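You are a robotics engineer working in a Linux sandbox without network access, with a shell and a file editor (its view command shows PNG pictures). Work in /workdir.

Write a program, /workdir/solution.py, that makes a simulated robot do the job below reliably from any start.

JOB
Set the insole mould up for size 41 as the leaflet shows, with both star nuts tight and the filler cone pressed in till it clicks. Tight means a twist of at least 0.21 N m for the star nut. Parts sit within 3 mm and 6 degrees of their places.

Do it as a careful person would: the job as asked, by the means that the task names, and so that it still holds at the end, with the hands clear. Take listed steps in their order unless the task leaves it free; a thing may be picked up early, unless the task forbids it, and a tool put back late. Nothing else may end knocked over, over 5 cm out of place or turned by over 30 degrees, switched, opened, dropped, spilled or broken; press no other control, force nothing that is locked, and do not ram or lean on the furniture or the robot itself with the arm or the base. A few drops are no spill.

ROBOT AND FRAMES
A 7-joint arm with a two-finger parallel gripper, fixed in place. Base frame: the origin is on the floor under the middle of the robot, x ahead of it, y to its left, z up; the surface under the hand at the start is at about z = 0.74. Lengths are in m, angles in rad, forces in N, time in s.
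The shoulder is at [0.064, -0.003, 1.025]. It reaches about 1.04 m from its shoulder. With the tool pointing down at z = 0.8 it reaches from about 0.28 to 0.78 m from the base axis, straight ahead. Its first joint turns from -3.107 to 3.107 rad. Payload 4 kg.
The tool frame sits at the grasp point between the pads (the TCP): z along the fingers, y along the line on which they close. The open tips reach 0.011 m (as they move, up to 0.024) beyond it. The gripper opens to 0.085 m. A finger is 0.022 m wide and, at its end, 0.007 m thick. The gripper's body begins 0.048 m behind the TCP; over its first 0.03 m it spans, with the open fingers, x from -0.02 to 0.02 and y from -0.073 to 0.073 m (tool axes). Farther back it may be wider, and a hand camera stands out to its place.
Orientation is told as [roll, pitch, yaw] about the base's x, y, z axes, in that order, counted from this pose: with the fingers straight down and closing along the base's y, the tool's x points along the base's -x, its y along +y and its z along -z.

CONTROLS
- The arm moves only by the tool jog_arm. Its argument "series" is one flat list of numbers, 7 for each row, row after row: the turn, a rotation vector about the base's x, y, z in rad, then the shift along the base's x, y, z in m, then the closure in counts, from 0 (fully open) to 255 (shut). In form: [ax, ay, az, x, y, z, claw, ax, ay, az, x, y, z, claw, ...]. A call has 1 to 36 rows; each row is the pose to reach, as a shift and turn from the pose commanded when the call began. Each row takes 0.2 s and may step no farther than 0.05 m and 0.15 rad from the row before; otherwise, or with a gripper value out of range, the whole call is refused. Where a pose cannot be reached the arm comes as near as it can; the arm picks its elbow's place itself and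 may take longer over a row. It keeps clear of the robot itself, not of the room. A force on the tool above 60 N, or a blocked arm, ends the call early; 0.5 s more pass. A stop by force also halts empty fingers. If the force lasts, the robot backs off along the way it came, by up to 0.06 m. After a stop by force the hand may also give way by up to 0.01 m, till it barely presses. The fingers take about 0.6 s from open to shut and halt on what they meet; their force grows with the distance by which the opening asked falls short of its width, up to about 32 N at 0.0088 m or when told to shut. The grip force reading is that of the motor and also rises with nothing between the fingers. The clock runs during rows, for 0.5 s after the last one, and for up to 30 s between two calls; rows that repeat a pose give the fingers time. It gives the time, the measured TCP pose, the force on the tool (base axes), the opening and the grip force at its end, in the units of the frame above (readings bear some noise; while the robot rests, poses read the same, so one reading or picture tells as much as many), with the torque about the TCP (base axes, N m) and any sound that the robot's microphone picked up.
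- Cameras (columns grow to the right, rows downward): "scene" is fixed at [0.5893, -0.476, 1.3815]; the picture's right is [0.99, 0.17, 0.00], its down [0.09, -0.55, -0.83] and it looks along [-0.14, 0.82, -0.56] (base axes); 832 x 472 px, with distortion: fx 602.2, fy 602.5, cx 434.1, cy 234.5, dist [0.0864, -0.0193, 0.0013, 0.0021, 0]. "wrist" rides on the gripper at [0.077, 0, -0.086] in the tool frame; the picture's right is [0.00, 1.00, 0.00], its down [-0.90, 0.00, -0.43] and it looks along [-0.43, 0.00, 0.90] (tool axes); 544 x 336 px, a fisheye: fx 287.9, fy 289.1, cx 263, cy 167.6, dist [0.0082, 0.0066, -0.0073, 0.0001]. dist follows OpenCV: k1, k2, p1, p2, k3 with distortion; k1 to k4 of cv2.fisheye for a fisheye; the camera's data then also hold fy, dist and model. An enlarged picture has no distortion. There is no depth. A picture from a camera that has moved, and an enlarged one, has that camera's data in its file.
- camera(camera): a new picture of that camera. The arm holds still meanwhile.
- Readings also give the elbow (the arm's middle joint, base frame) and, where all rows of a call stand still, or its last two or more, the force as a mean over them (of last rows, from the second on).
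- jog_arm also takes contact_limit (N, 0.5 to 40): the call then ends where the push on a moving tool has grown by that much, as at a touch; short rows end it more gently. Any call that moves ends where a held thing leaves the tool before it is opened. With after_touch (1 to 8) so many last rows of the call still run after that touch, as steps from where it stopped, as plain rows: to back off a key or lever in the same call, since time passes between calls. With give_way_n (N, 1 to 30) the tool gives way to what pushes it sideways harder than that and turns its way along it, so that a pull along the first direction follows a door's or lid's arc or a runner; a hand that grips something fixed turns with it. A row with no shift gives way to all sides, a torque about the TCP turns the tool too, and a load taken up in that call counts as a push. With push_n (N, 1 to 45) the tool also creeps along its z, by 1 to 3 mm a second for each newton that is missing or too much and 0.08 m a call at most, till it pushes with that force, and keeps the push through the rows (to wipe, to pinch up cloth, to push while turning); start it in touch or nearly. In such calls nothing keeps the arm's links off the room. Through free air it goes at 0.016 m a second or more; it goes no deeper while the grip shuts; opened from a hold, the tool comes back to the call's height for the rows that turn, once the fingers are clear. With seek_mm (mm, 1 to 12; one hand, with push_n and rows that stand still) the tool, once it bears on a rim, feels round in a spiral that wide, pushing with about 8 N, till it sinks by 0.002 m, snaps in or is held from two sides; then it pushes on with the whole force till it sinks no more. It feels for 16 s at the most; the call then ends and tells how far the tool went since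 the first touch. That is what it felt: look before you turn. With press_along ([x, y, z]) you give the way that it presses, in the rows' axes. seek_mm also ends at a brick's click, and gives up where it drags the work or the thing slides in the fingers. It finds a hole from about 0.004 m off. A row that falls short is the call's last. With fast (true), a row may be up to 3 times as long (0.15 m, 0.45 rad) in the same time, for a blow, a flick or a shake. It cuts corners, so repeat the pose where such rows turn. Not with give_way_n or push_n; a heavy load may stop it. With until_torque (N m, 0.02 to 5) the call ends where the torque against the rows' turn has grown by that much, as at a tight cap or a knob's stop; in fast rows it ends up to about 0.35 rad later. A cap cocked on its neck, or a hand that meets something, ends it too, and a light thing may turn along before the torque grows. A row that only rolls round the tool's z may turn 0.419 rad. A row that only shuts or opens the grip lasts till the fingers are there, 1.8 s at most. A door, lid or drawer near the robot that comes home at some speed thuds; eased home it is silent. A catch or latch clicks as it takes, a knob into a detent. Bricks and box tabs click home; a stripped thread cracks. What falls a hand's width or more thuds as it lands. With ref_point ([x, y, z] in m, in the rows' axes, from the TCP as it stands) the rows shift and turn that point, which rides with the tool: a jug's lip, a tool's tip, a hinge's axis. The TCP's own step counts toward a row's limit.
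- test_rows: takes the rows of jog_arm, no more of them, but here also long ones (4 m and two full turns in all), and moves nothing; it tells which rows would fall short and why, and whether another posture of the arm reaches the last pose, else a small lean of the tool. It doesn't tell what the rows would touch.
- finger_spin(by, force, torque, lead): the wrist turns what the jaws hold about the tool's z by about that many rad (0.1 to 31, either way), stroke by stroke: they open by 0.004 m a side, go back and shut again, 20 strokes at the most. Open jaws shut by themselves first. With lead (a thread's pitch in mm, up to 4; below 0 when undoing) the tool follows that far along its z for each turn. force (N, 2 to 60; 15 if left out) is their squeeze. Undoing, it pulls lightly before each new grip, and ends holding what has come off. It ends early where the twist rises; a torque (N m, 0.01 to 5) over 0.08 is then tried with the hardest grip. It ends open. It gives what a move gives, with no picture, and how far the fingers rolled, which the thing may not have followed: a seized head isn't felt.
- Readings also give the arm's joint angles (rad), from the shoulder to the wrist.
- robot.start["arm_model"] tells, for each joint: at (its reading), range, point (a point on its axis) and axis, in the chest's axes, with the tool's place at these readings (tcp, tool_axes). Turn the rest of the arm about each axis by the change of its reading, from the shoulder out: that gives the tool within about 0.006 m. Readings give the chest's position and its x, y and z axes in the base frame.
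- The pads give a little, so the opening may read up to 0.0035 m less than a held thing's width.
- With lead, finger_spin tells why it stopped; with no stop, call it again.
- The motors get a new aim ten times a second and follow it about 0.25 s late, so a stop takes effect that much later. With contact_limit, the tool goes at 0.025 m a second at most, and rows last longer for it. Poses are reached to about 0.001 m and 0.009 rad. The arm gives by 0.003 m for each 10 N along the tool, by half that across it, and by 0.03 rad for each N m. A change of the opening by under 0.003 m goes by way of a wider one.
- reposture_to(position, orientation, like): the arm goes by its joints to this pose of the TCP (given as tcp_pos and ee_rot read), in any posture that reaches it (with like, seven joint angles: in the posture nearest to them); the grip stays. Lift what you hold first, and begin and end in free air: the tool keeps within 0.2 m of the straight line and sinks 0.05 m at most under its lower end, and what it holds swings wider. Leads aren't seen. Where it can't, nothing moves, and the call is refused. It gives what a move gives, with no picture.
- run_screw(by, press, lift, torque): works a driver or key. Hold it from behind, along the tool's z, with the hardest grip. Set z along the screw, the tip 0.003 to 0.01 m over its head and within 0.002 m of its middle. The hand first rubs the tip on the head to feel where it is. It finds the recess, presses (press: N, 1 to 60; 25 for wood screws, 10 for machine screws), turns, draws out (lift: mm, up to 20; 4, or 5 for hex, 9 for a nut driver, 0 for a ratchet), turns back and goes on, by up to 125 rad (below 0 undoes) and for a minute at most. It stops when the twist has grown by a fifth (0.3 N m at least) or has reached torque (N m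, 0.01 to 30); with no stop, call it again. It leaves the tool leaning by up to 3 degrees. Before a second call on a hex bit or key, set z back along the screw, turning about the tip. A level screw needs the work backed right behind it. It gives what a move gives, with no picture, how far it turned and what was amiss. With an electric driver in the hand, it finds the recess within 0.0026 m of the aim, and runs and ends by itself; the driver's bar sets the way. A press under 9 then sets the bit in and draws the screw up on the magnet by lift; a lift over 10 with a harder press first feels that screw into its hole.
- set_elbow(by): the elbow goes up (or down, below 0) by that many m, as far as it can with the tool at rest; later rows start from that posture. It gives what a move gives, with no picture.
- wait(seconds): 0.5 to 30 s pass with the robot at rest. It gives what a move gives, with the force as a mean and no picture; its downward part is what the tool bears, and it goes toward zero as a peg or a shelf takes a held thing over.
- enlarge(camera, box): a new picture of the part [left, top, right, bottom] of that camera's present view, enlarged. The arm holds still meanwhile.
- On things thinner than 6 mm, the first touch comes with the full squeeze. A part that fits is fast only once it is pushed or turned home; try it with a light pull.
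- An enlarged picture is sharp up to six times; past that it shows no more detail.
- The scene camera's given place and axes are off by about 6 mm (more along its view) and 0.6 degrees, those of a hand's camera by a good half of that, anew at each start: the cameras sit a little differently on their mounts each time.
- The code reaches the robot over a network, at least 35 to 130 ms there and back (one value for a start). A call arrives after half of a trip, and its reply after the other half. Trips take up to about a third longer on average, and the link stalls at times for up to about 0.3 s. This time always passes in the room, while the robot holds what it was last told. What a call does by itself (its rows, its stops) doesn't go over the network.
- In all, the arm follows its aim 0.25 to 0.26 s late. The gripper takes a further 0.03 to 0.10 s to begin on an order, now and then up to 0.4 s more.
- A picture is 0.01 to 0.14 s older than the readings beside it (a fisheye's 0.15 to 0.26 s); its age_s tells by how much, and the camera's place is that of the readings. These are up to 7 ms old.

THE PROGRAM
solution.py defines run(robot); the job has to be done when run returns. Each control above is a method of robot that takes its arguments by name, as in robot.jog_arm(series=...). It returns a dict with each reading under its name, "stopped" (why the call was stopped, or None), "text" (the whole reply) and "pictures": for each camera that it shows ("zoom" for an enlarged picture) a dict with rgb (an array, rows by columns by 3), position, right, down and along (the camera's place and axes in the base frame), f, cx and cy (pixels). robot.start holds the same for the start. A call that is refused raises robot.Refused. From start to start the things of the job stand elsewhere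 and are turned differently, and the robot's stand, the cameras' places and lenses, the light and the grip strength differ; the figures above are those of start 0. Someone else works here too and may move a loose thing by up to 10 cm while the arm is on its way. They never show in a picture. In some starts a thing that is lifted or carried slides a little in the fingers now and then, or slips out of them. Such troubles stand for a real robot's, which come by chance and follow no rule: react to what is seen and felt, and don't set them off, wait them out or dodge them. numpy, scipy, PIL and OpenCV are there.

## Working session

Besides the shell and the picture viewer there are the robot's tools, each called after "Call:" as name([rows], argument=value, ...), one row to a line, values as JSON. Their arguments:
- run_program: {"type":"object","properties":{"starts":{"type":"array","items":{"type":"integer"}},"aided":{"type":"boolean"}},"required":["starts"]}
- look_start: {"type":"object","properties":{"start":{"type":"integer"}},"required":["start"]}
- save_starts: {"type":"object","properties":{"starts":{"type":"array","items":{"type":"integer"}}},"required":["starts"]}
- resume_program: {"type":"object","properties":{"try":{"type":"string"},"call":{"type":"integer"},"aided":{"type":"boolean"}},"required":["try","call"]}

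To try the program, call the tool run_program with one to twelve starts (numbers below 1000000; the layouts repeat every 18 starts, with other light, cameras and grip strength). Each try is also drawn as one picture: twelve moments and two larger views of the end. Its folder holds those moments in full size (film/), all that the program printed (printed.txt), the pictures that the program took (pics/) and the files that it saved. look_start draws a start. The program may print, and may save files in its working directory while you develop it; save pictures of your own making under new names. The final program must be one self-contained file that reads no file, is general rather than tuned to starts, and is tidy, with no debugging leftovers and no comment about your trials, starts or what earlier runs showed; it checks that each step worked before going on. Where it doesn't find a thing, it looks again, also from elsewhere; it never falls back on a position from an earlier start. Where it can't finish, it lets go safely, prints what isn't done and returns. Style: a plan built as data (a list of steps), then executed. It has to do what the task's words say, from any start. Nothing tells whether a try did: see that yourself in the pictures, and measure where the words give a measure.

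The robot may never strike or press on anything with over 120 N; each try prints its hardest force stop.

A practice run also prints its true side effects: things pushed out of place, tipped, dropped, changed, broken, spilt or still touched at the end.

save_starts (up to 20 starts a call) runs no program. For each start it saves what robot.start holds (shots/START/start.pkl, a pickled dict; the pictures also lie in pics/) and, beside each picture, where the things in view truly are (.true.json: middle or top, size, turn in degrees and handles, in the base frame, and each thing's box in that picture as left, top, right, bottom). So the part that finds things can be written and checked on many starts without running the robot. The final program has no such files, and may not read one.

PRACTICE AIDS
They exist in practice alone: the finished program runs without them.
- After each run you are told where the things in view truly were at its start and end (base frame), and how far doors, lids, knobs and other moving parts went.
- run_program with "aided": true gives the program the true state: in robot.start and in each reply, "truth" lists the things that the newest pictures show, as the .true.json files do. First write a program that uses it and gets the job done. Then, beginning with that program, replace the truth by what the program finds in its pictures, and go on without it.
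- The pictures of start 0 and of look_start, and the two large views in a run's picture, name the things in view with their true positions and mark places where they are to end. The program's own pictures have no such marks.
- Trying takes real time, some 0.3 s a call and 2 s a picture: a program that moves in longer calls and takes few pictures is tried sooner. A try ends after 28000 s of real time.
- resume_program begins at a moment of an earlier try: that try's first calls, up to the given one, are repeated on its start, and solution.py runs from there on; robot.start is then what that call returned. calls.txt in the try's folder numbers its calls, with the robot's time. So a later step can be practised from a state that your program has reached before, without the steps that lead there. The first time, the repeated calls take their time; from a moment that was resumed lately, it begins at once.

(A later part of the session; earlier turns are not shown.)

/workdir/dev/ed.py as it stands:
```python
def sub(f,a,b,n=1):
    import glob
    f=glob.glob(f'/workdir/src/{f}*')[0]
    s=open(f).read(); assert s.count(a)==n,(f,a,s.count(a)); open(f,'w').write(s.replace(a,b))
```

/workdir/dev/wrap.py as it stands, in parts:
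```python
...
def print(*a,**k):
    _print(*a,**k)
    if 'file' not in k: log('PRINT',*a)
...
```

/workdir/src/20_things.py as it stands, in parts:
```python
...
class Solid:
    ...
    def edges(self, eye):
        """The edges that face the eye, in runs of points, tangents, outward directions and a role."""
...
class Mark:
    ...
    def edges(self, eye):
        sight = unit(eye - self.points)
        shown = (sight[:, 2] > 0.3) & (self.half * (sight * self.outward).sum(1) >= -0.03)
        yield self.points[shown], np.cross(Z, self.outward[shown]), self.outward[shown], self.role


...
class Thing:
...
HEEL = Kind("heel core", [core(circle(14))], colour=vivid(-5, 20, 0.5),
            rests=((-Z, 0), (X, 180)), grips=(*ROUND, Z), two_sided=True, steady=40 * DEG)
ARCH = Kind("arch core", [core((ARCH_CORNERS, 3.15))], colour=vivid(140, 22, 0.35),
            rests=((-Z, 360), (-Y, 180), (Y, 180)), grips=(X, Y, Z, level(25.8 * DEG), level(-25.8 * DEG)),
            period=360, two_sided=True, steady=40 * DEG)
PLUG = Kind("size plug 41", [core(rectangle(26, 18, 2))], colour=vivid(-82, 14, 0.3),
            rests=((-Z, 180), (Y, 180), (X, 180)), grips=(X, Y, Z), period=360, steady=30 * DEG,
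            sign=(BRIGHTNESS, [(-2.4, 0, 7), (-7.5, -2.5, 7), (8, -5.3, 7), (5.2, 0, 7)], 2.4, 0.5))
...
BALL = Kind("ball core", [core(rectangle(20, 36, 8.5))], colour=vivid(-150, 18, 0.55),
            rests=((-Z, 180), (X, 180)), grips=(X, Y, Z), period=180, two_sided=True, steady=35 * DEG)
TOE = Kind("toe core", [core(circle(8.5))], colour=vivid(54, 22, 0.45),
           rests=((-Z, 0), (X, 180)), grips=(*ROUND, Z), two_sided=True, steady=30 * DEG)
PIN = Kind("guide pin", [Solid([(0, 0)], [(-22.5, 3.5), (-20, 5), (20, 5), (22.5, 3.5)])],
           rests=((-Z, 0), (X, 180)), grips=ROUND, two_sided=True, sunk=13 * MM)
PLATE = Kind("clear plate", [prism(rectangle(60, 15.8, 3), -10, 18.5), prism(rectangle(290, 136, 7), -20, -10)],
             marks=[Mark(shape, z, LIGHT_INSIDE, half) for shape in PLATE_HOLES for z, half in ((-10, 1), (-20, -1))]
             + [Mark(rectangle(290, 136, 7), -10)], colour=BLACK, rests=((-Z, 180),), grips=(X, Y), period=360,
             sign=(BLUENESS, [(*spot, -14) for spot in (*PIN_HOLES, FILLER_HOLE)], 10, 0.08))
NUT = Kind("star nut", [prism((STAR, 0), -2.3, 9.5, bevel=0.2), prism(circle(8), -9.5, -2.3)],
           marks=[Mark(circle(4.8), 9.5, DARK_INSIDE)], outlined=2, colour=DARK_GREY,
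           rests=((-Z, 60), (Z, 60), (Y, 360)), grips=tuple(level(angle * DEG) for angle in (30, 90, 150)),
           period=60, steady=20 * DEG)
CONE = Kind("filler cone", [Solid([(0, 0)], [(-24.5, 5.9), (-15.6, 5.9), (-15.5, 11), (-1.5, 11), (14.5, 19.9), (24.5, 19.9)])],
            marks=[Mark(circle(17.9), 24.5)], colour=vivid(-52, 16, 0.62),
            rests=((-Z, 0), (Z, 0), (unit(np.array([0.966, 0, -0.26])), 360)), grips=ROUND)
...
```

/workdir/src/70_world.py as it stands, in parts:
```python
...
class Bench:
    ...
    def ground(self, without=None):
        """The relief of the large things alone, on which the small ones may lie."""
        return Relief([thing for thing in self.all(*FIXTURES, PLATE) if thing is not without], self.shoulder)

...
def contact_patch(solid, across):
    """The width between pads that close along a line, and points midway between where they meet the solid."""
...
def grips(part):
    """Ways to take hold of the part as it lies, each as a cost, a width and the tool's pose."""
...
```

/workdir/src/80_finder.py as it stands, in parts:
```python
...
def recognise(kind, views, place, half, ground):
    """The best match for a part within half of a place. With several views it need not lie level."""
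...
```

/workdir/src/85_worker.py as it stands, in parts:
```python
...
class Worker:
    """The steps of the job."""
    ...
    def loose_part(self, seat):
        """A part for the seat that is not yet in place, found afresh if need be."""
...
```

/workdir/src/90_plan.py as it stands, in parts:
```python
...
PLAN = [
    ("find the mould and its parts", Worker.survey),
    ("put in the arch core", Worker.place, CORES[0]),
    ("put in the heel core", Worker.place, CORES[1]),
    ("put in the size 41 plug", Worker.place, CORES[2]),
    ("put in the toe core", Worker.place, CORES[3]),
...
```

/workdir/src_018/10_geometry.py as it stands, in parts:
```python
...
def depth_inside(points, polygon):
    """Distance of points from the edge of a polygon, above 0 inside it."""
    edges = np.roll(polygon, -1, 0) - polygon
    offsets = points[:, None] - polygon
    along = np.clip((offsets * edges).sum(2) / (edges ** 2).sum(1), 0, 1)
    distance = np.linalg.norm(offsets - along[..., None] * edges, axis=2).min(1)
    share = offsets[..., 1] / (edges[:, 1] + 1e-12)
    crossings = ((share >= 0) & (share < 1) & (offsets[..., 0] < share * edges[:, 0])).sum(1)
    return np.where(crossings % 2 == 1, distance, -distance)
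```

```bash
cd /workdir && cat src/85_worker.py src/90_plan.py dev/wrap.py dev/p1.py dev/build.sh
```

```text
# ---------------------------------------------------------------- handling the parts

TIGHT = 0.3  # N m, with a margin over the 0.21 that is asked for
THREAD_PITCH = 1.25  # mm
HOVER = 9 * MM
HOME = 2.5 * MM  # a part that comes this near to the depth of its seat is in
EASY_GRIP = 1.5  # a dearer grip than this is a reason to put the part down and take it anew
FIRM = np.array([3 * MM, 0.3 * MM, 0, 0, 0, 1 * DEG])  # play in the fingers, in the tool's axes
SLIDING = np.array([4 * MM, 0.3 * MM, 4 * MM, 0.5 * DEG, 8 * DEG, 1 * DEG])
SLIGHT = np.array([1.5 * MM, 1.5 * MM, 0, 0, 0, 0])


@dataclass
class Seat:
    """A part's place in the mould, in mm."""
    kind: Kind
    spot: tuple
    height: float  # of the part's middle when it is home
    depth: float  # how far it goes in from where it first meets the rim
    base: Kind = MOULD  # what it goes into

    @property
    def home(self):
        return pose(np.array([*self.spot, self.height]) * MM)


class Worker:
    """The steps of the job."""

    def __init__(self, robot):
        self.robot, self.arm, self.reach = robot, Arm(robot), Reach(robot.start)
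        self.bench, self.camera = Bench(self.reach.shoulder), HandCamera(robot, self.arm)
        self.pilot = Pilot(self.arm, self.reach, self.bench, self.camera)
        self.finder = Finder(self.pilot)
        self.origin = None

    def survey(self):
        self.finder.survey()

    def seated_part(self, seat):
        return next((part for part in self.bench.seated if part.kind is seat.kind
                     and length((part.seat - seat.home)[:2, 3]) < 10 * MM), None)

    def loose_part(self, seat):
        """A part for the seat that is not yet in place, found afresh if need be."""
        if not any(part.kind is seat.kind for part in self.bench.loose):
            self.bench.things.append(Thing(seat.kind, pose(BENCH_MIDDLE + BENCH_Z * Z)))
        place = carry(self.bench.mould.frame, seat.home[:3, 3])
        part = min((part for part in self.bench.loose if part.kind is seat.kind), key=lambda part: length(part.position - place))
        if part.views is None:
            self.finder.locate(part)
        return part

    def is_home(self, part, seat):
        """Whether a part that was just looked at from all round is in its seat."""
        if length(carry(self.bench.mould.frame, seat.home[:3, 3]) - part.position) > 8 * MM:
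            return False
        self.finder.refind_mould()
        miss = inverse(self.bench.mould.frame @ seat.home) @ part.frame
        lean = angle_between(miss[:3, 2] * (np.sign(miss[2, 2]) if part.kind.two_sided else 1), Z)
        swing = min(length(rotvec(miss @ turned)) for turned in part.kind.symmetries) * (part.kind.period >= 180)
        return length(miss[:2, 3]) < 2.5 * MM and abs(miss[2, 3]) < 1.8 * MM and max(lean, swing) < 5 * DEG

    def choose_move(self, part, seat, may_stage):
        """A move into the mould if there is a good one, or else one to a better place; also tells which."""
        relief, kind = self.bench.relief(part), part.kind
        target, spot = self.bench.mould.frame @ seat.home, self.bench.free_spot(part)
        for room in (ROOMY, CRAMPED):
            circumstances = room, relief, self.reach, self.arm.aim
            direct = plan_move(part, [(0, target @ turned) for turned in kind.symmetries], seat.depth * MM + HOVER, *circumstances)
            if direct and (direct.cost < EASY_GRIP or not kind.steady or not may_stage):
                return direct, True
            staged = plan_move(part, stagings(part, spot, -level(self.reach.azimuth(spot))), HOVER, *circumstances)
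            if staged or direct:
                return staged or direct, staged is None
        part.views = None
        raise Setback(f"there is no way to grip the {kind.name}")

    def pick(self, part, move):
        """Take the part; tells whether it lay as planned, so that it is now in the fingers."""
        arm, pilot, planned, views = self.arm, self.pilot, part.frame, part.views
        arm.open_to(move.opening)
        part.views = None
        pilot.travel(self.reach.drawn_in(backed(planned @ inverse(move.grip))))
        if not self.finder.confirm(part):
            return False
        if length(part.position - planned[:3, 3]) > 3 * MM or length(rotvec(part.frame @ inverse(planned))) > 6 * DEG:
            part.views = views
            return False
        tool = part.frame @ inverse(move.grip)
        pilot.feel_to(backed(tool, 15 * MM), rest=0)
        pilot.feel_to(tool)
        arm.settle(tool)
        move.grip = shifted(move.grip, (carry(inverse(arm.tool), part.position) - move.grip[:3, 3]) * (1, 0, 1))
        arm.grip(SHUT)
        if abs(arm.width - move.width + MM) > 3.5 * MM:
            raise Setback(f"the fingers did not close well on the {part.kind.name}")
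        pilot.held, pilot.move, self.origin = part, move, part.frame
        pilot.expect(arm.shift(15 * MM * Z, 5 * MM), f"the {part.kind.name} does not come away")
        return True

    def measure_grip(self, view):
        """See how the part sits in the fingers. It is taken to have slid only if the picture says so plainly."""
        part, move, tool = self.pilot.held, self.pilot.move, self.arm.tool
        frame, support = fit(part.kind, part.frame, [view], FIRM, np.r_[4 * MM, FINE], tool[:3, :3])
        if support < 0.7 or length(frame[:3, 3] - part.position) > 1.5 * MM:
            pads = tool @ pose((tip_reach(move.width) - 5 * MM) * Z)
            starts = [pads @ pose(slide * MM * Z, turn(pitch * DEG * Y)) @ inverse(pads) @ part.frame
                      for slide in (0, 5, 10) for pitch in (0, -12, 12, -25, 25)]
            slid, better = max((fit(part.kind, start, [view], SLIDING, COARSE, tool[:3, :3]) for start in starts),
                               key=lambda result: result[1] - 10 * length(result[0][:3, 3] - frame[:3, 3]))
            if better > support + (0.2 if length(frame[:3, 3] - part.position) < 1.5 * MM else 0):
                frame, support = slid, better
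        if support > 0.35:
            part.frame, move.grip = frame, inverse(tool) @ frame

    def over(self, goal, depth):
        """The tool's pose with the part just over where it will first touch on its way down to the goal."""
        return shifted(goal, (depth + HOVER) * Z) @ inverse(self.pilot.move.grip)

    def hover(self, goal, depth, base=None):
        """Line the part up over the goal; gives the goal as the base shows it from close by."""
        part, move = self.pilot.held, self.pilot.move
        self.pilot.travel(self.over(goal, depth))
        view = self.finder.close_up(part)
        self.measure_grip(view)
        if base:
            frame, _ = self.finder.fit_base(base, [view], SLIGHT, np.array([2, 1.5, 1, 1]) * MM)
            goal = shifted(goal, frame[:3, 3] - base.position)
            tool = goal @ inverse(move.grip)
            if self.reach.slack(tool) < -0.05 or not self.bench.relief(part).clears(tool, move.width, -1.5 * MM):
                raise Setback(f"the {part.kind.name} has slid too far in the fingers")
        foot = carry(move.grip @ inverse(goal), goal[:3, 3] - part.kind.height(goal) * Z)
        self.arm.settle(self.over(goal, depth), foot)
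        self.pilot.check_hold()
        return goal

    def lower(self, goal, force):
        """Go down gently until the part bears; gives how far it is then above the goal."""
        part = self.pilot.held
        self.arm.shift(min(goal[2, 3] - 3 * MM - part.position[2], -MM) * Z, 1.2 * MM, contact_limit=force)
        self.pilot.check_hold()
        return part.position[2] - goal[2, 3]

    def press(self, goal, depth):
        """Lower the part in stages, harder only once it is past the rim; gives how far it is then above the goal."""
        height = np.inf
        for force in (3, 3, 5, 8, 10):
            before, height = height, self.lower(goal, force)
            if height < 0.7 * MM or (before - height < 0.3 * MM and not 1.5 * MM < height < depth - 1.2 * MM):
                break
        return height

    def feel_for_way_in(self):
        self.arm.rows([[0] * 6 + [SHUT]] * 3, push_n=8, seek_mm=4, press_along=[0, 0, -1])
        self.arm.aim = self.arm.tool
        self.pilot.check_hold()

    def insert(self, seat):
        """Put the held part into its seat. If it catches on the rim, aim anew and then feel for the way in."""
        part, move, depth = self.pilot.held, self.pilot.move, seat.depth * MM
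        home = inverse(self.bench.mould.frame) @ move.goal
        for attempt in range(3):
            self.pilot.travel(self.over(self.bench.mould.frame @ home, depth), descend=False)
            if not self.finder.mould_is_in_place():
                self.finder.refind_mould()
            goal = self.hover(self.bench.mould.frame @ home, depth, self.bench.all(seat.base)[0])
            height = self.press(goal, depth)
            if height > HOME and attempt:
                self.feel_for_way_in()
                height = self.press(goal, depth)
            if height < HOME:
                return pose((*part.position[:2], goal[2, 3]), goal[:3, :3])
            if 0.7 * MM < height - depth < 6 * MM:
                move.grip = inverse(self.arm.tool) @ shifted(part.frame, (depth - height) * Z)
        raise Setback(f"the {part.kind.name} does not go in")

    def let_go(self):
        """Open a little and draw the fingers back."""
        self.pilot.held = None
        self.arm.open_to(min(self.arm.width + GAP_TO_LEAVE + MM, FULL_OPENING))
        self.arm.follow(line(self.arm.aim, backed(self.arm.aim, 15 * MM), 5 * MM)
                        + [self.reach.drawn_in(backed(self.arm.aim))], rest=2)

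    def put_down(self, goal):
        depth = self.pilot.held.kind.sunk * (abs(goal[2, 2]) > 0.9)
        self.hover(goal, depth)
        if not depth:
            self.lower(shifted(goal, -5 * MM * Z), 2)
        elif self.press(goal, depth) > HOME:
            self.feel_for_way_in()
        self.let_go()

    def place(self, seat):
        """Bring a part to its seat, by way of the bench if it lies badly, and see that it sits there."""
        for attempt in range(8):
            part = self.loose_part(seat)
            if self.is_home(part, seat):
                break
            move, direct = self.choose_move(part, seat, attempt < 3)
            if not self.pick(part, move):
                continue
            if not direct:
                self.put_down(move.goal)
                continue
            part.frame = self.insert(seat)
            self.let_go()
            if self.finder.sits(part, self.finder.close_up(part)):
                break
        else:
            raise Setback(f"the {seat.kind.name} does not come to sit in its place")
        part.seat = inverse(self.bench.mould.frame) @ part.frame

    def check(self, *seats):
        """Look the mould over, and put back whatever has left its seat."""
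        for seat in sorted(seats, key=lambda seat: seat.spot):
            part = self.seated_part(seat)
            if part and not any(self.finder.sits(part, view) for view in self.finder.look_at(part.kind, part.position, 8 * MM)):
                part.seat, part.views = None, None
            if self.seated_part(seat) is None:
                self.place(seat)

    def straddle(self, point, opening, swing=0.0):
        """Bring the finger tips down round a point, with the hand upright and free to swing either way."""
        relief, reach = self.bench.relief(), self.reach
        place = reach.azimuth(point), reach.radius(point), point[2] + tip_reach(opening)
        rolls = [roll for roll in np.arange(60, 301, 15) * DEG
                 if all(relief.clears(reach.join(*place[:2], place[2] + 20 * MM, roll + way * swing, 0, 0), opening, 0) for way in (-1, 0, 1))]
        if not rolls:
            raise Setback("there is no room for the hand")
        tool = reach.join(*place, min(rolls, key=lambda roll: abs(roll - reach.split(self.arm.aim)[3])), 0, 0)
        self.arm.open_to(opening)
        self.pilot.travel(tool)
        self.arm.settle(tool)

    def tighten(self, seat):
        """Spin a nut down its stud until it is tight on the plate."""
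        arm, nut = self.arm, self.seated_part(seat)
        self.straddle(nut.position - 2 * MM * Z, 44 * MM, 60 * DEG)
        start = arm.position[2]
        arm.grip(SHUT)
        if not 25 * MM < arm.width < 34 * MM:
            raise Setback("the fingers did not close well on the star nut")
        arm.shift(-1.5 * MM * Z, 0.5 * MM, contact_limit=2)
        for _ in range(6):
            stopped = arm.note(self.robot.finger_spin(by=25, lead=THREAD_PITCH, torque=TIGHT))["stopped"]
            if stopped:
                break
        arm.aim, arm.claw = arm.tool, counts(arm.width)
        height = max(nut.position[2] + arm.position[2] - start, BENCH_Z + (PLATE_TOP + 9.5) * MM)
        self.let_go()
        nut.frame = pose((*nut.position[:2], BENCH_Z + (PLATE_TOP + 9.5) * MM))
        view = self.finder.close_up(nut)
        turned = search_shape(NUT, view, [nut.frame @ flat_pose(0, 0, 0, yaw * DEG) for yaw in range(0, 60, 6)], MM)[0]
        nut.frame = pose(nut.position, turned[:3, :3])
        is_down = self.finder.sits(nut, view)
        nut.frame[2, 3] = nut.frame[2, 3] if is_down else height
        nut.seat = inverse(self.bench.mould.frame) @ nut.frame
        if not is_down or "torque asked" not in (stopped or ""):
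            raise Setback("the star nut is not tight on the plate")

    def click(self, seat):
        """Press on the cone's rim with the finger tips, unless it has been heard to snap in and has stayed so."""
        for force in (6, 10, 15):
            if self.arm.latch == "snap":
                return
            self.straddle(self.seated_part(seat).position + 30 * MM * Z, 30 * MM)
            self.arm.shift(-12 * MM * Z, 1.2 * MM, contact_limit=force)
            self.arm.shift(20 * MM * Z, 5 * MM, rest=2)
        if self.arm.latch != "snap":
            raise Setback("the filler cone does not click")

    def free_hand(self):
        """After a setback: put back what is held, or else set it down where it is, and draw the fingers back."""
        if self.pilot.held:
            try:
                self.put_down(self.origin)
            except (Setback, self.robot.Refused):
                if self.pilot.held:
                    self.arm.shift(-0.3 * Z, 3 * MM, contact_limit=3)
        if self.arm.claw == SHUT:
            self.let_go()

    def withdraw(self):
        self.arm.straight(self.reach.drawn_in(shifted(self.arm.aim, max(0.93 - self.arm.position[2], 0.01) * Z)))


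# ---------------------------------------------------------------- the plan

ATTEMPTS = 5
CORES = [Seat(kind, spot, POCKET_FLOOR + 7, CAVITY_FLOOR - POCKET_FLOOR)
         for kind, spot in ((ARCH, ARCH_AT), (HEEL, HEEL_AT), (PLUG, PLUG_AT), (TOE, TOE_AT), (BALL, BALL_AT))]
PINS = [Seat(PIN, spot, 36.5, 15) for spot in PIN_HOLES]
NUTS = [Seat(NUT, spot, PLATE_TOP + 16.8, 7.7) for spot in STUDS]
LID = Seat(PLATE, (0, 0), MOULD_TOP + 20, 30)
FILLER = Seat(CONE, FILLER_HOLE, PLATE_TOP + 15.5, 9, base=PLATE)

PLAN = [
    ("find the mould and its parts", Worker.survey),
    ("put in the arch core", Worker.place, CORES[0]),
    ("put in the heel core", Worker.place, CORES[1]),
    ("put in the size 41 plug", Worker.place, CORES[2]),
    ("put in the toe core", Worker.place, CORES[3]),
    ("put in the ball core", Worker.place, CORES[4]),
    ("put in the first guide pin", Worker.place, PINS[0]),
    ("put in the second guide pin", Worker.place, PINS[1]),
    ("check the cores and pins", Worker.check, *CORES, *PINS),
    ("lay the clear plate on", Worker.place, LID),
    ("set the first star nut on its stud", Worker.place, NUTS[0]),
    ("tighten the first star nut", Worker.tighten, NUTS[0]),
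    ("set the second star nut on its stud", Worker.place, NUTS[1]),
    ("tighten the second star nut", Worker.tighten, NUTS[1]),
    ("set the filler cone in the plate", Worker.place, FILLER),
    ("press the filler cone till it clicks", Worker.click, FILLER),
]


def carry_out(worker, action, arguments):
    """Do one step, with new attempts after setbacks; tells whether it got done."""
    for _ in range(ATTEMPTS):
        try:
            action(worker, *arguments)
            return True
        except (Setback, worker.robot.Refused) as setback:
            print(f"setback: {setback}")
            worker.free_hand()
    return False


def run(robot):
    worker = Worker(robot)
    for number, (_, action, *arguments) in enumerate(PLAN):
        if not carry_out(worker, action, arguments):
            print("not done:", "; ".join(step[0] for step in PLAN[number:]))
            break
    else:
        print("done: the mould is set up for size 41")
    worker.withdraw()


# ================= dev wrapper
import pickle,time,traceback,copy
np.set_printoptions(precision=1,suppress=True,linewidth=200)
class Dev:
    calls=[]; out=None; depth=0; clock=0; truth={}; shots=0; draw=True
def log(*a):
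    if Dev.out is None: Dev.out=open('trace.txt','w')
    print('%4.0f #%d'%(Dev.clock,len(Dev.calls)),' '*Dev.depth+' '.join(str(x) for x in a),file=Dev.out,flush=True)
def brief(x):
    if isinstance(x,Kind): return x.name
    if isinstance(x,Thing): return x.kind.name+brief(x.frame)
    if isinstance(x,Seat): return x.kind.name
    if isinstance(x,Move): return f'Move(c{x.cost:.2f} w{x.width*1e3:.0f} lean>{angle_between((x.goal@inverse(x.grip))[:3,2],-Z)/DEG:.0f} goal{brief(x.goal)})'
    if isinstance(x,np.ndarray) and x.shape==(4,4): return '(%.1f %.1f %.1f y%.1f t%.1f)'%(*x[:3,3]*1e3,heading(x[:,0])/DEG,angle_between(x[:3,2],Z)/DEG)
    if isinstance(x,np.ndarray): return str(x*1e3)
    if isinstance(x,(float,np.floating)): return '%.4f'%x
    if isinstance(x,(tuple,list)): return '['+' '.join(brief(y) for y in x[:4])+']'
    if x is None or isinstance(x,(bool,np.bool_,int,str)): return str(x)
    return '.'
def traced(cls,name):
    f=getattr(cls,name)
    def g(self,*a,**k):
        log(name,*[brief(x) for x in a]); Dev.depth+=1
        try: r=f(self,*a,**k)
        finally: Dev.depth-=1
        if r is not None: log(' ->',name,brief(r))
        return r
    setattr(cls,name,g)
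for c,ns in ((Worker,'place check tighten click is_home choose_move pick hover press lower feel_for_way_in insert let_go put_down free_hand straddle nudge'),(Finder,'survey examine locate confirm mould_is_in_place refind_mould sits')):
    for n in ns.split():
        if hasattr(c,n): traced(c,n)
_fit=fit; _rec=recognise
def overlay(kind,frame,v,floor,tag):
    if not Dev.draw: return
    im=v.rgb.copy(); P,A,R=kind.edges(frame,v.eye)
    for p,r,q in zip(v.project(P),R,P):
        if q[2]>floor: cv2.circle(im,(int(round(p[0])),int(round(p[1]))),1,[(0,255,255),(255,255,0),(255,0,255),(255,0,255)][r],-1)
    cv2.putText(im,f'{len(Dev.calls)} {tag}',(4,22),0,.7,(255,255,255),2); Dev.shots+=1
    cv2.imwrite('o%03d_%d.jpg'%(len(Dev.calls),Dev.shots),im[...,::-1])
def near_truth(kind,frame):
    w={'size plug 41':'gold','size plug 43':'grey','clear plate':'plate','mould':'insole','leaflet':'leaflet'}.get(kind.name,kind.name)
    c=[t for t in Dev.truth.values() if w in t['name']]
    if not c: return ''
    t=min(c,key=lambda t:length(frame[:3,3]-t['centre'])); return 'err%s y%.0f t%s'%((frame[:3,3]-t['centre'])*1e3,t['yaw'],t['tilt'])
def fit(kind,frame,views,play,reaches,axes=np.eye(3),**k):
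    G,s=_fit(kind,frame,views,play,reaches,axes,**k)
    import sys; who=sys._getframe(1).f_code.co_name
    if who=='fit_base': who=sys._getframe(2).f_code.co_name
    if who not in('match','find_fixture','<genexpr>'):
        log('fit',who,kind.name,'s%.2f'%s,'d',(G[:3,3]-frame[:3,3])@axes*1e3,rotvec(G@inverse(frame))@axes/DEG,near_truth(kind,G))
        if k.get('calibrate'): m=views[0].mount.offsets; log('mount',m[:3]*1e3,m[3:]/DEG,brief(G))
        if kind not in FIXTURES or kind is MOULD: overlay(kind,G,views[-1],k.get('floor',0),f'{who} {s:.2f}')
    return G,s
def recognise(kind,views,*a):
    M=_rec(kind,views,*a); log('recognise',kind.name,len(views),'q%.2f'%M.quality,brief(M.frame),near_truth(kind,M.frame)); overlay(kind,M.frame,views[-1],0,f'rec {M.quality:.2f}'); return M
_ff=find_fixture
def find_fixture(kind,*a):
    t=_ff(kind,*a); log('fixture',kind.name,t and brief(t.frame),t and near_truth(kind,t.frame)); return t
_mg=Worker.measure_grip
def measure_grip(s,view):
    g=s.pilot.move.grip; _mg(s,view); h=s.pilot.move.grip; log('GRIP',(h-g)[:3,3]*1e3,rotvec(h@inverse(g))/DEG,near_truth(s.pilot.held.kind,s.pilot.held.frame))
Worker.measure_grip=measure_grip
class Rec:
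    def __init__(s,robot): s.r=robot; s.start=robot.start; s.Refused=robot.Refused
    def __getattr__(s,name):
        def call(**k):
            r=getattr(s.r,name)(**k); Dev.calls.append((name,k,r)); Dev.clock=r.get('clock',Dev.clock)
            if r.get('truth'): Dev.truth={(t['name'],i):t for i,t in enumerate(r['truth'])}
            extra=[l for l in r['text'].split('\n') if re.search('heard|reach|felt|went|rolled',l)]
            if r.get('stopped') or extra or 'push_n' in k: log('*',name,{a:b for a,b in k.items() if a!='series'},str(r.get('stopped'))[:90],'|'.join(extra)[:200],np.array(r['tcp_pos'])*1e3,'F',r['contact_force'],'w%.1f'%(r['width']*1e3))
            return r
        return call
_settle=Arm.settle
def settle(s,target,point=(0,0,0)):
    n=len(Dev.calls); _settle(s,target,point); log('settle',len(Dev.calls)-n,(carry(s.tool,point)-carry(target,point))*1e3,rotvec(s.tool@inverse(target))*1e3,'w%.1f'%(s.width*1e3))
Arm.settle=settle
_print=print
def print(*a,**k):
    _print(*a,**k)
    if 'file' not in k: log('PRINT',*a)
_run=run
PLAN=[(a,getattr(Worker,b.__name__),*c) for a,b,*c in PLAN]
def run(robot):
    try: _run(Rec(robot))
    except Exception: _print(traceback.format_exc()[-900:],file=Dev.out,flush=True); _print(traceback.format_exc()[-500:])
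    finally:
        _print('t=%.0f calls=%d'%(Dev.clock,len(Dev.calls)))
        if Dev.draw: pickle.dump((robot.start,Dev.calls),open('calls.pkl','wb'))
exec(open('/workdir/dev/t1.py').read().split("if __name__")[0])
KIND['grey size plug']=SPARE_PLUG
class Fake(Worker):
    def __init__(s): pass
for n in ([int(a) for a in sys.argv[1:]] or LOGS):
    L,m,V,C,F,s,t=setup(n); S=pickle.load(open(f'shots/{n}/start.pkl','rb'))
    w=Fake(); w.reach=Reach(S); w.bench=Bench(w.reach.shoulder); w.arm=type('A',(),{'aim':w.reach.join(.8,.5,.9,np.pi,0,0)})
    b=w.bench; b.things=[find_fixture(LEAFLET,V),Thing(MOULD,F)]; b.chart=Chart(V,BENCH_MIDDLE+BENCH_Z*Z,.56,4*MM)
    for t in truth(n):
        K=KIND.get(t['name'])
        if K in (PARTS_BOARD,LID_BOARD) and not b.all(K): G=tframe(t); G[2,3]=.74; b.things.append(Thing(K,G))
    out=[]
    for t in sorted(truth(n),key=lambda t:'plate' not in t['name']):
        K=KIND.get(t['name'])
        if K and K not in FIXTURES:
            G=tframe(t); G[2,3]=t['foot_top_z'][0]+K.height(G)
            c=[v for u,v in C if u['name']==t['name'] and length(np.array(u['centre'])-t['centre'])<.003]
            if c:
                t0=time.time(); H,q=recognise(K,c[0],np.array(t['centre'])+.005,.015,b.ground(None)); e=length(H[:3,3]-t['centre'])
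                if q<.6 or e>.005 or K.sign and abs((heading(H[:,0])/DEG-t['yaw']+180)%360-180)>5: out.append(f"!{K.name} q{q:.2f} e{e*1e3:.0f} y{heading(H[:,0])/DEG-t['yaw']:.0f} {time.time()-t0:.1f}s")
                if t['tilt'] not in (0,180): G=H
            b.things.append(Thing(K,G,1))
    for _,act,seat in PLAN[1:]:
        p=w.loose_part(seat.kind); t0=time.time(); o=seat.kind.name.split()[0 if 'core' in seat.kind.name else 1][:4]
        for k in range(4):
            try: mv,d=w.choose_move(p,seat,k<3)
            except Setback: o+=' NONE'; break
            a=p.frame@inverse(mv.grip); g=mv.goal@inverse(mv.grip)
            o+=f" {'' if d else 'S'}{mv.cost:.1f}/w{mv.width*1e3:.0f}"+(f"/{angle_between(a[:3,2],-Z)/DEG:.0f}>{angle_between(g[:3,2],-Z)/DEG:.0f}" if min(-a[2,2],-g[2,2])<.999 else '')
            p.frame=mv.goal
            if d: break
            if angle_between(p.frame[:3,2]*np.sign(p.frame[2,2]),Z)<.8: R=turn_onto(p.frame[:3,2]*np.sign(p.frame[2,2]),Z)@p.frame[:3,:3]; p.frame=pose((*p.position[:2],.74+p.kind.height(R)),R)
        p.seat=inverse(F)@p.frame
        out.append(o+(f" {time.time()-t0:.0f}s" if time.time()-t0>3 else ''))
    print(n,' | '.join(out),flush=True)
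cd /workdir; cat src/*.py > solution.py; [ "$1" = clean ] || cat dev/wrap.py >> solution.py; python3 -c "import solution" && rm -rf __pycache__
```

```bash
cd /workdir && cat dev/t1.py dev/lib.py dev/rp.py dev/w3.py dev/t4.py; ls runs | tail -20; ls shots; df -h /workdir | tail -1
```

```text
exec(open('/workdir/dev/lib.py').read())
KIND={'heel core':HEEL,'arch core':ARCH,'gold size plug':PLUG,'ball core':BALL,'toe core':TOE,'star nut':NUT,'filler cone':CONE,'clear mould plate':PLATE,'guide pin':PIN,'insole mould':MOULD,'mould parts board':PARTS_BOARD,'mould lid board':LID_BOARD}
def draw(v,kind,frame,im=None,floor=0):
    im=v.rgb.copy() if im is None else im
    P,A,R=kind.edges(frame,v.eye)
    for p,r,q in zip(v.project(P),R,P):
        if q[2]>floor: cv2.circle(im,(int(round(p[0])),int(round(p[1]))),2 if v.focal[0]>700 else 1 if v.focal[0]>300 else 0,[(0,255,255),(255,255,0),(255,0,255),(255,0,255)][r],-1)
    return im
def label(im,t,size=400):
    im=cv2.resize(im,(size,int(size*im.shape[0]/im.shape[1])),interpolation=cv2.INTER_AREA); cv2.putText(im,t,(3,14),0,.45,(255,255,255),1); return im
def setup(n):
    L=load(n); m=Mount(); V=[View(p,m,T) for T,p in L['survey']]; m.balance(V)
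    C=[(t,View(p,m,T)) for t,T,p in L['close']]
    t,v=[c for c in C if c[0]['name']=='insole mould'][0]
    F=tframe(t); F[2,3]=.74
    F,s=fit(MOULD,F,V+[v],RESTING,np.array([12,8,5,3,2,1,1])*MM,calibrate=True)
    return L,m,V,C,F,s,t
if __name__=='__main__':
  for n in LOGS:
    t0=time.time(); L,m,V,C,F,s,t=setup(n); print(n,m.offsets[:3]*1e3,m.offsets[3:]/DEG,s,(F[:2,3]-t['centre'][:2])*1e3,round(heading(F[:,0])/DEG-t['yaw'],2),round(time.time()-t0,1))
import glob,pickle,json,sys,time
DEBUG=0
src=''.join(open(f).read() for f in sorted(glob.glob('/workdir/src/*.py')))
exec(compile(src,'solution_all','exec'))
open('/tmp/solution_all.py','w').write(src)
np.set_printoptions(precision=2,suppress=True,linewidth=200)
LOGS={int(f.split('start')[1].split('/')[0]):f for f in sorted(glob.glob('/workdir/runs/01[23]_start*/log.pkl'))}
def load(n): return pickle.load(open(LOGS[n],'rb'))
def truth(n):
    T={}
    for k in (n,n%18,n%18+18):
        for f in glob.glob(f'/workdir/shots/{k}/pics/*.true.json'):
            for t in json.load(open(f))['things']: T.setdefault((t['name'],tuple(t['centre'][:2])),t)
    return list(T.values())
def tframe(t): return flat_pose(*t['centre'],t['yaw']*DEG)
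def ortho(v,frame,z,hx,hy,res):
    gx,gy=np.meshgrid(np.arange(-hx,hx+res/2,res),np.arange(hy,-hy-res/2,-res)); P=carry(frame,np.stack([gx,gy,gx*0],-1)); P[...,2]=z
    return v.sample(v.rgb,v.project(P))
def save(name,im): cv2.imwrite('/workdir/dev/v/'+name,np.ascontiguousarray(im[...,::-1]) if im.ndim==3 else im)
def grid(ims,cols):
    H=max(i.shape[0] for i in ims); W=max(i.shape[1] for i in ims); ims=[cv2.copyMakeBorder(i,0,H-i.shape[0],0,W-i.shape[1],0) for i in ims]; ims+=[ims[0]*0]*(-len(ims)%cols)
    return np.vstack([np.hstack(ims[k:k+cols]) for k in range(0,len(ims),cols)])
exec(open('/workdir/dev/t1.py').read().split("if __name__")[0])
KIND['grey size plug']=SPARE_PLUG
def calls(run): return pickle.load(open(glob.glob(f'/workdir/runs/{run}*/calls.pkl')[0],'rb'))
def tool_of(r): return pose(r["tcp_pos"], Rotation.from_euler("xyz", r["ee_rot"]).as_matrix() @ HAND_DOWN)
def views(run,mount=None,cal=True):
    """call number -> View"""
    S,C=calls(run); m=mount or Mount(); T=tool_of(S); w=S['width']; V={}
    O=inverse(T)@camera_frame(S['pictures']['wrist'])
    for i,(name,k,r) in enumerate(C):
        if 'tcp_pos' in r and name not in('camera','enlarge'): T=tool_of(r); w=r['width']
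        for p in (r.get('pictures') or {}).values():
            if name in('camera','enlarge') and k['camera']=='wrist': V[i+1]=View(p,m,T,w); V[i+1].reply=r; V[i+1].stated=T@O
    vs=list(V.values()); m.balance(vs[:5])
    if cal and S.get('truth'):
        t=[t for t in S['truth'] if t['name']=='insole mould'][0]; F=tframe(t); F[2,3]=.74
        m.F,s=fit(MOULD,F,vs[5:9],RESTING,np.array([12,8,5,3,2,1,1,1])*MM,calibrate=True)
    return S,C,V,m
exec(open('/workdir/dev/rp.py').read())
S,C,V,m=views(sys.argv[1]); a,b=int(sys.argv[2]),int(sys.argv[3]); name=sys.argv[4]
for i in range(a,b+1):
    n,k,r=C[i-1]; T=tool_of(r) if 'tcp_pos' in r else None
    t=[t for t in r.get('truth',[]) if name in t['name']]
    s=k.get('series'); 
    print(i,n,{a:b for a,b in k.items() if a not in('series','box','camera')},len(s)//7 if s else '',np.array(s[-4:-1])*1e3 if s else '',T[:3,3]*1e3 if T is not None else '', 'w%.1f'%(r['width']*1e3) if 'width' in r else '',r.get('contact_force'),r.get('clock'),[(x['centre'],x['tilt'],x['yaw']) for x in t], carry(inverse(T),t[0]['centre'])*1e3 if t and T is not None else '')
exec(open('/workdir/dev/t1.py').read().split("if __name__")[0])
DEBUG=len(sys.argv)>1
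NAME={v:k for k,v in KIND.items()}; NAME[LEAFLET]='mould leaflet'
ims=[]
for n in LOGS:
    if len(sys.argv)>1 and str(n) not in sys.argv[1:]: continue
    t0=time.time(); L=load(n); m=Mount(); V=[View(p,m,T) for T,p in L['survey']]; m.balance(V); TT=truth(n); out=[]
    def err(K,p,yaw=None):
        c=[t for t in TT if t['name']==NAME[K]]
        if not c: return '?'
        t=min(c,key=lambda t:length(p[:2]-t['centre'][:2])); return '%.0f'%(length(p[:2]-t['centre'][:2])*1e3)+('' if yaw is None else '/%.0f'%((yaw/DEG-t['yaw']+180)%360-180))
    found=[]
    for K in (LEAFLET,MOULD,PARTS_BOARD,LID_BOARD):
        th=find_fixture(K,V,found)
        if th: found.append(th); p=th.position if K is not LEAFLET else carry(th.frame@inverse(LEAFLET_STANCE),[0,.096,0]); out.append(K.name[:5]+' '+err(K,p,heading(th.frame[:,0])))
        else: out.append(K.name+' MISSING')
    out.append('plate '+','.join(err(PLATE,f[:3,3],heading(f[:,0])) for f in search_pattern(PLATE,V,found[:2],2)))
    ch=Chart(V,BENCH_MIDDLE+Z*.756,.56,2.5*MM,found[:1]); ch2=Chart(V,BENCH_MIDDLE+Z*.756,.56,2.5*MM,found[:2])
    for K in (HEEL,ARCH,PLUG,BALL,TOE,CONE,NUT):
        out.append(K.name.split()[-2 if K in(HEEL,ARCH,BALL,TOE,PLUG) else -1]+' '+','.join('%.1f@'%s+err(K,p) for s,p in colour_spots(K,ch2 if K is NUT else ch)[:4 if K is NUT else 2]))
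    print(n,' | '.join(out),'%.1fs'%(time.time()-t0))
012_start33
013_start18
013_start20
013_start21
013_start22
013_start23
013_start25
013_start26
013_start27
013_start28
013_start32
013_start34
013_start35
014_start9
015_start9
016_start9
017_start9
018_start38
018_start42
018_start45
0
1
10
11
12
13
14
15
16
17
18
19
2
20
21
22
23
24
25
26
27
28
29
3
30
31
32
33
34
35
36
37
4
5
6
7
8
9
/dev/vda        252G  2.3G   79G   3% /
```

```bash
cd /workdir && python3 - <<'E'
s=open('dev/p1.py').read()
s=s.replace("H,q=recognise(K,c[0],np.array(t['centre'])+.005,.015,b.ground(None));","M=recognise(K,[c[0]],np.array(t['centre'])+.005,.015,b.ground(None)); H,q=M.frame,M.quality;")
s=s.replace("b.things.append(Thing(K,G,1))","b.things.append(Thing(K,G,[1]))")
s=s.replace("""    for _,act,seat in PLAN[1:]:
        p=w.loose_part(seat.kind);""","""    for seat in [st[2] for st in PLAN if st[1] is Worker.place]:
        p=w.loose_part(seat);""")
open('dev/p1.py','w').write(s)
E
(time python3 dev/p1.py 18 19 20 21 22 23 24 25) > /tmp/a.txt 2>&1 & (python3 dev/p1.py 26 27 28 31 32 33 34 35 > /tmp/b.txt 2>&1); wait; cat /tmp/a.txt /tmp/b.txt
```

```text
solution_all:1168: RuntimeWarning: Mean of empty slice.
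numpy/_core/_methods.py:136: RuntimeWarning: invalid value encountered in divide
  ret = um.true_divide(
Traceback (most recent call last):
  File "/workdir/dev/p1.py", line 26, in <module>
    try: mv,d=w.choose_move(p,seat,k<3)
              ~~~~~~~~~~~~~^^^^^^^^^^^^
  File "solution_all", line 1619, in choose_move
  File "solution_all", line 1198, in plan_move
  File "solution_all", line 1174, in grips
ValueError: zero-size array to reduction operation maximum which has no identity

real	0m11.921s
user	0m11.545s
sys	0m0.300s
solution_all:1168: RuntimeWarning: Mean of empty slice.
numpy/_core/_methods.py:136: RuntimeWarning: invalid value encountered in divide
  ret = um.true_divide(
Traceback (most recent call last):
  File "/workdir/dev/p1.py", line 26, in <module>
    try: mv,d=w.choose_move(p,seat,k<3)
              ~~~~~~~~~~~~~^^^^^^^^^^^^
  File "solution_all", line 1619, in choose_move
  File "solution_all", line 1198, in plan_move
  File "solution_all", line 1174, in grips
ValueError: zero-size array to reduction operation maximum which has no identity
```

```bash
cd /workdir && cat > /tmp/c.py <<'E'
exec(open('/workdir/dev/lib.py').read())
for K in (HEEL,ARCH,PLUG,BALL,TOE,PIN,PLATE,NUT,CONE):
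    for a in K.grips[:5]:
        w,p=contact_patch(K.solids[0],a); print(K.name,a,round(w*1e3,1),len(p),p.min(0)*1e3 if len(p) else '',p.max(0)*1e3 if len(p) else '')
E
python3 /tmp/c.py 2>&1 | grep -v "heel\|toe\|pin\|cone" ; grep -n "contact_patch" -A10 src_018/70_world.py | head -30
```

```text
arch core [1. 0. 0.] 42.3 14 [ 0.   -6.99 -6.65] [ 0.   -6.99  6.65]
arch core [0. 1. 0.] 21.0 294 [-9.91  0.   -6.65] [9.91 0.   6.65]
arch core [0. 0. 1.] 14.0 759 [-20.78 -10.15   0.  ] [20.78 10.15  0.  ]
arch core [0.9  0.44 0.  ] 38.7 14 [-3.25 -0.6  -6.65] [-3.25 -0.6   6.65]
arch core [ 0.9  -0.44  0.  ] 38.7 14 [ 3.25 -0.6  -6.65] [ 3.25 -0.6   6.65]
size plug 41 [1. 0. 0.] 26.0 182 [ 0.   -6.   -6.65] [0.   6.   6.65]
size plug 41 [0. 1. 0.] 18.0 294 [-10.     0.    -6.65] [10.    0.    6.65]
size plug 41 [0. 0. 1.] 14.0 464 [-12.65  -8.65   0.  ] [12.65  8.65  0.  ]
ball core [1. 0. 0.] 20.0 308 [  0.   -10.45  -6.65] [ 0.   10.45  6.65]
ball core [0. 1. 0.] 36.0 84 [-2.45  0.   -6.65] [2.45 0.   6.65]
ball core [0. 0. 1.] 14.0 672 [ -9.65 -17.65   0.  ] [ 9.65 17.65  0.  ]
clear plate [1. 0. 0.] 60.0 261 [  0.    -3.92 -10.  ] [ 0.    3.92 18.5 ]
clear plate [0. 1. 0.] 15.8 1537 [-26.   0. -10.] [26.   0.  18.5]
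star nut [0.87 0.5  0.  ] 29.2 156 [-3.02 -5.24 -2.2 ] [3.02 5.24 9.4 ]
star nut [0. 1. 0.] 29.2 0  
star nut [-0.87  0.5   0.  ] 29.2 169 [-3.02 -5.24 -2.2 ] [3.02 5.24 9.4 ]
127:def contact_patch(solid, across):
128-    """The width between pads that close along a line, and points midway between where they meet the solid."""
129-    along = solid.skin @ across
130-    first = X if abs(across[2]) > 0.5 else cross(across, Z)
131-    basis = np.array([first, cross(first, across)])
132-    side = min((solid.skin[along < along.min() + 0.1 * MM], solid.skin[along > along.max() - 0.1 * MM]), key=len) @ basis.T
133-    steps = [np.linspace(low, high, 1 + round((high - low) / MM)) for low, high in zip(side.min(0), side.max(0))]
134-    points = np.array(list(itertools.product(*steps))) @ basis + across * (along.min() + along.max()) / 2
135-    return np.ptp(along), points[solid.distance(points) < 0.3 * MM]
136-
137-
--
144:        width, patch = contact_patch(part.kind.solids[0], across)
145-        middle = patch.mean(0)
146-        straight = Z * np.sign(down[2]) if abs(down[2]) > 0.9 else unit(down - (down @ across) * across)
147-        for pitch, slide in itertools.product(PITCHES, SLIDES):
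148-            axis = turn(across * pitch) @ straight
149-            side = cross(across, axis)
150-            sideways, deep = (patch - middle) @ side - slide, (patch - middle) @ axis
151-            for depth in DEPTHS[DEPTHS < np.ptp(deep) + 7 * MM]:
152-                tip = deep.min() + depth
153-                bites = np.minimum(tip - deep, PAD_HALF - abs(sideways))
154-                covered = patch[bites >= 0]
```

```bash
cd /workdir && python3 - <<'E'
exec(open('/workdir/dev/ed.py').read())
sub('10','''    share = offsets[..., 1] / (edges[:, 1] + 1e-12)
    crossings = ((share >= 0) & (share < 1) & (offsets[..., 0] < share * edges[:, 0])).sum(1)
''','''    below, share = offsets[..., 1] < 0, offsets[..., 1] / (edges[:, 1] + 1e-12)
    crossings = ((below != np.roll(below, -1, 1)) & (offsets[..., 0] < share * edges[:, 0])).sum(1)
''')
E
(time python3 dev/p1.py 18 19 20 21 22 23 24 25) > /tmp/a.txt 2>&1 & (python3 dev/p1.py 26 27 28 31 32 33 34 35 > /tmp/b.txt 2>&1); wait; cat /tmp/a.txt /tmp/b.txt
```

```text
18 !clear plate q0.53 e1 y0 2.8s | !size plug 41 q0.75 e18 y1 0.4s | !ball core q0.58 e18 y179 0.2s | !toe core q0.65 e18 y152 0.1s | !guide pin q0.78 e18 y-134 0.1s | arch 1.0/w21/15>15 | heel 1.2/w28/5>5 | plug 0.6/w18 | toe 1.0/w17 | ball 0.5/w20 | pin 0.4/w10 | pin 0.4/w10/5>5 | plat 0.3/w16 | nut 0.4/w29/5>5 | nut 0.4/w29 | cone 0.6/w40/10>10
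19 !clear plate q0.49 e1 y0 1.8s | arch 0.7/w21 | heel 1.3/w28/5>5 | plug 0.6/w18 | toe 1.0/w17 | ball 0.5/w20 | pin 0.4/w10 | pin 0.4/w10 | plat 0.4/w16/10>10 | nut 0.4/w29 | nut 0.4/w29 | cone S3.3/w40/5>5 1.6/w40/33>44
20 !clear plate q0.54 e3 y0 1.8s | !size plug 41 q0.75 e18 y3 0.3s | !ball core q0.59 e18 y180 0.2s | !guide pin q0.85 e18 y-134 0.1s | arch 0.7/w21 | heel S0.6/w28 S0.5/w28 S0.5/w28 1.8/w28/15>15 16s | plug 0.6/w18 | toe 1.0/w17 | ball 0.5/w20 | pin 0.4/w10/5>5 | pin 0.5/w10/10>10 | plat 0.4/w16/10>10 | nut 0.4/w29 | nut 0.5/w29/10>10 | cone 0.8/w40/20>20
21 !clear plate q0.55 e4 y-0 1.5s | !star nut q0.71 e9 y121 0.4s | !star nut q0.69 e9 y-180 0.4s | arch 0.7/w21 | heel 1.5/w28/15>15 | plug 0.6/w18 | toe 1.0/w17 | ball 0.5/w20 | pin 0.4/w10/5>5 | pin 0.4/w10/5>5 | plat 0.6/w16/15>15 | nut 0.4/w29/5>5 | nut 0.4/w29 | cone 0.6/w40/5>5
22 !clear plate q0.50 e2 y0 1.7s | arch 0.7/w21 | heel S0.5/w28 1.5/w28/15>15 4s | plug 0.6/w18 | toe 1.4/w17/15>15 | ball 0.5/w20 | pin 0.4/w10 | pin 0.4/w10/5>5 | plat 0.3/w16 | nut 0.4/w29 | nut 0.4/w29/5>5 | cone 0.8/w40/15>15
23 !clear plate q0.37 e7 y0 1.1s | arch 0.7/w21/5>5 | heel 1.5/w28/15>15 | plug 0.6/w18 | toe 1.1/w17 | ball 0.5/w20 | pin 0.4/w10 | pin 0.4/w10 | plat 0.3/w16 | nut 0.4/w29 | nut 0.4/w29 | cone 0.6/w40/10>10
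24 !clear plate q0.56 e4 y0 2.4s | !guide pin q0.79 e5 y-135 0.2s | !star nut q0.92 e5 y1 0.9s | !star nut q0.89 e5 y-120 0.4s | arch S2.9/w14/10>51 0.7/w21 | heel 1.5/w28/15>15 | plug 0.6/w18 | toe 1.0/w17 | ball 0.5/w20 | pin 0.4/w10 | pin 0.4/w10 | plat 0.3/w16 | nut 0.4/w29 | nut 0.4/w29 | cone 0.5/w40
25 !clear plate q0.53 e9 y-0 0.5s | arch 1.0/w42 | heel 1.5/w28/10>10 | plug 0.6/w18 | toe 1.0/w17 | ball 0.5/w20 | pin NONE 5s | pin NONE 5s | plat 0.4/w16/10>10 | nut 0.4/w29 | nut 0.4/w29/5>5 | cone 0.5/w40

real	1m48.278s
user	1m47.207s
sys	0m0.494s
26 !clear plate q0.52 e4 y0 2.1s | !size plug 41 q0.69 e18 y1 0.3s | !ball core q0.55 e18 y179 0.2s | !guide pin q0.82 e18 y-134 0.1s | arch 0.6/w21 | heel 1.5/w28/15>15 | plug 0.6/w18 | toe 1.0/w17 | ball 0.5/w20 | pin 0.4/w10 | pin 0.4/w10/5>5 | plat 0.3/w16 | nut 0.4/w29 | nut 0.4/w29 | cone 0.5/w40
27 !clear plate q0.44 e25 y0 1.3s | !star nut q0.71 e9 y-120 0.5s | arch 0.6/w21/5>5 | heel 1.5/w28/10>10 | plug 0.6/w18 | toe 1.0/w17 | ball 0.5/w20 | pin 0.4/w10 | pin 0.4/w10 | plat 0.3/w16 | nut 0.4/w29 | nut 0.4/w29 | cone 0.5/w40
28 arch 0.9/w21/5>5 | heel 1.5/w28/15>15 | plug 0.6/w18 | toe 1.0/w17 | ball 0.5/w20 | pin 0.4/w10 | pin 0.4/w10 | plat 0.4/w16/5>5 | nut 0.4/w29 | nut 0.4/w29 | cone 0.5/w40
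31 !clear plate q0.53 e1 y1 2.3s | arch S1.3/w39/10>10 0.7/w21 | heel 1.5/w28/10>10 | plug 0.6/w18 | toe 1.0/w17 | ball 0.5/w20 | pin 0.4/w10 | pin 0.4/w10/5>5 | plat 0.3/w16 | nut 0.4/w29 | nut 0.4/w29 | cone S3.7/w40/25>25 1.7/w40/25>54
32 !clear plate q0.40 e4 y0 1.7s | !star nut q0.75 e9 y-120 0.4s | arch S0.9/w39/15>15 0.7/w21 | heel 1.2/w28/5>5 | plug 0.6/w18 | toe 1.0/w17 | ball 0.5/w20 | pin 0.4/w10/5>5 | pin 0.4/w10/5>5 | plat 0.3/w16 | nut 0.4/w29 | nut 0.4/w29 | cone 0.5/w40
33 !clear plate q0.53 e1 y0 2.4s | arch S2.3/w14/0>50 0.7/w21 | heel S2.0/w14/0>50 1.2/w28/5>5 | plug 0.6/w18 | toe 1.0/w17 | ball 0.5/w20 | pin 0.4/w10 | pin 0.4/w10 | plat 0.3/w16 | nut 0.4/w29 | nut 0.5/w29/10>10 | cone 0.5/w40
34 !clear plate q0.36 e8 y1 1.2s | arch 1.4/w39/10>10 | heel S0.7/w28/10>10 1.5/w28/15>15 4s | plug 0.6/w18 | toe 1.0/w17 | ball 0.5/w20 | pin 0.4/w10 | pin 0.4/w10/5>5 | plat 0.3/w16 | nut 0.4/w29 | nut 0.4/w29 | cone 0.5/w40/5>5
35 !clear plate q0.52 e9 y-0 1.9s | !star nut q0.79 e9 y1 0.4s | arch 0.7/w21 | heel 1.5/w28/15>15 | plug 0.6/w18 | toe 1.0/w17 | ball 0.5/w20 | pin 0.4/w10 | pin 0.4/w10/5>5 | plat 0.4/w16 | nut 0.4/w29 | nut 0.4/w29 | cone 0.8/w40/20>20
```

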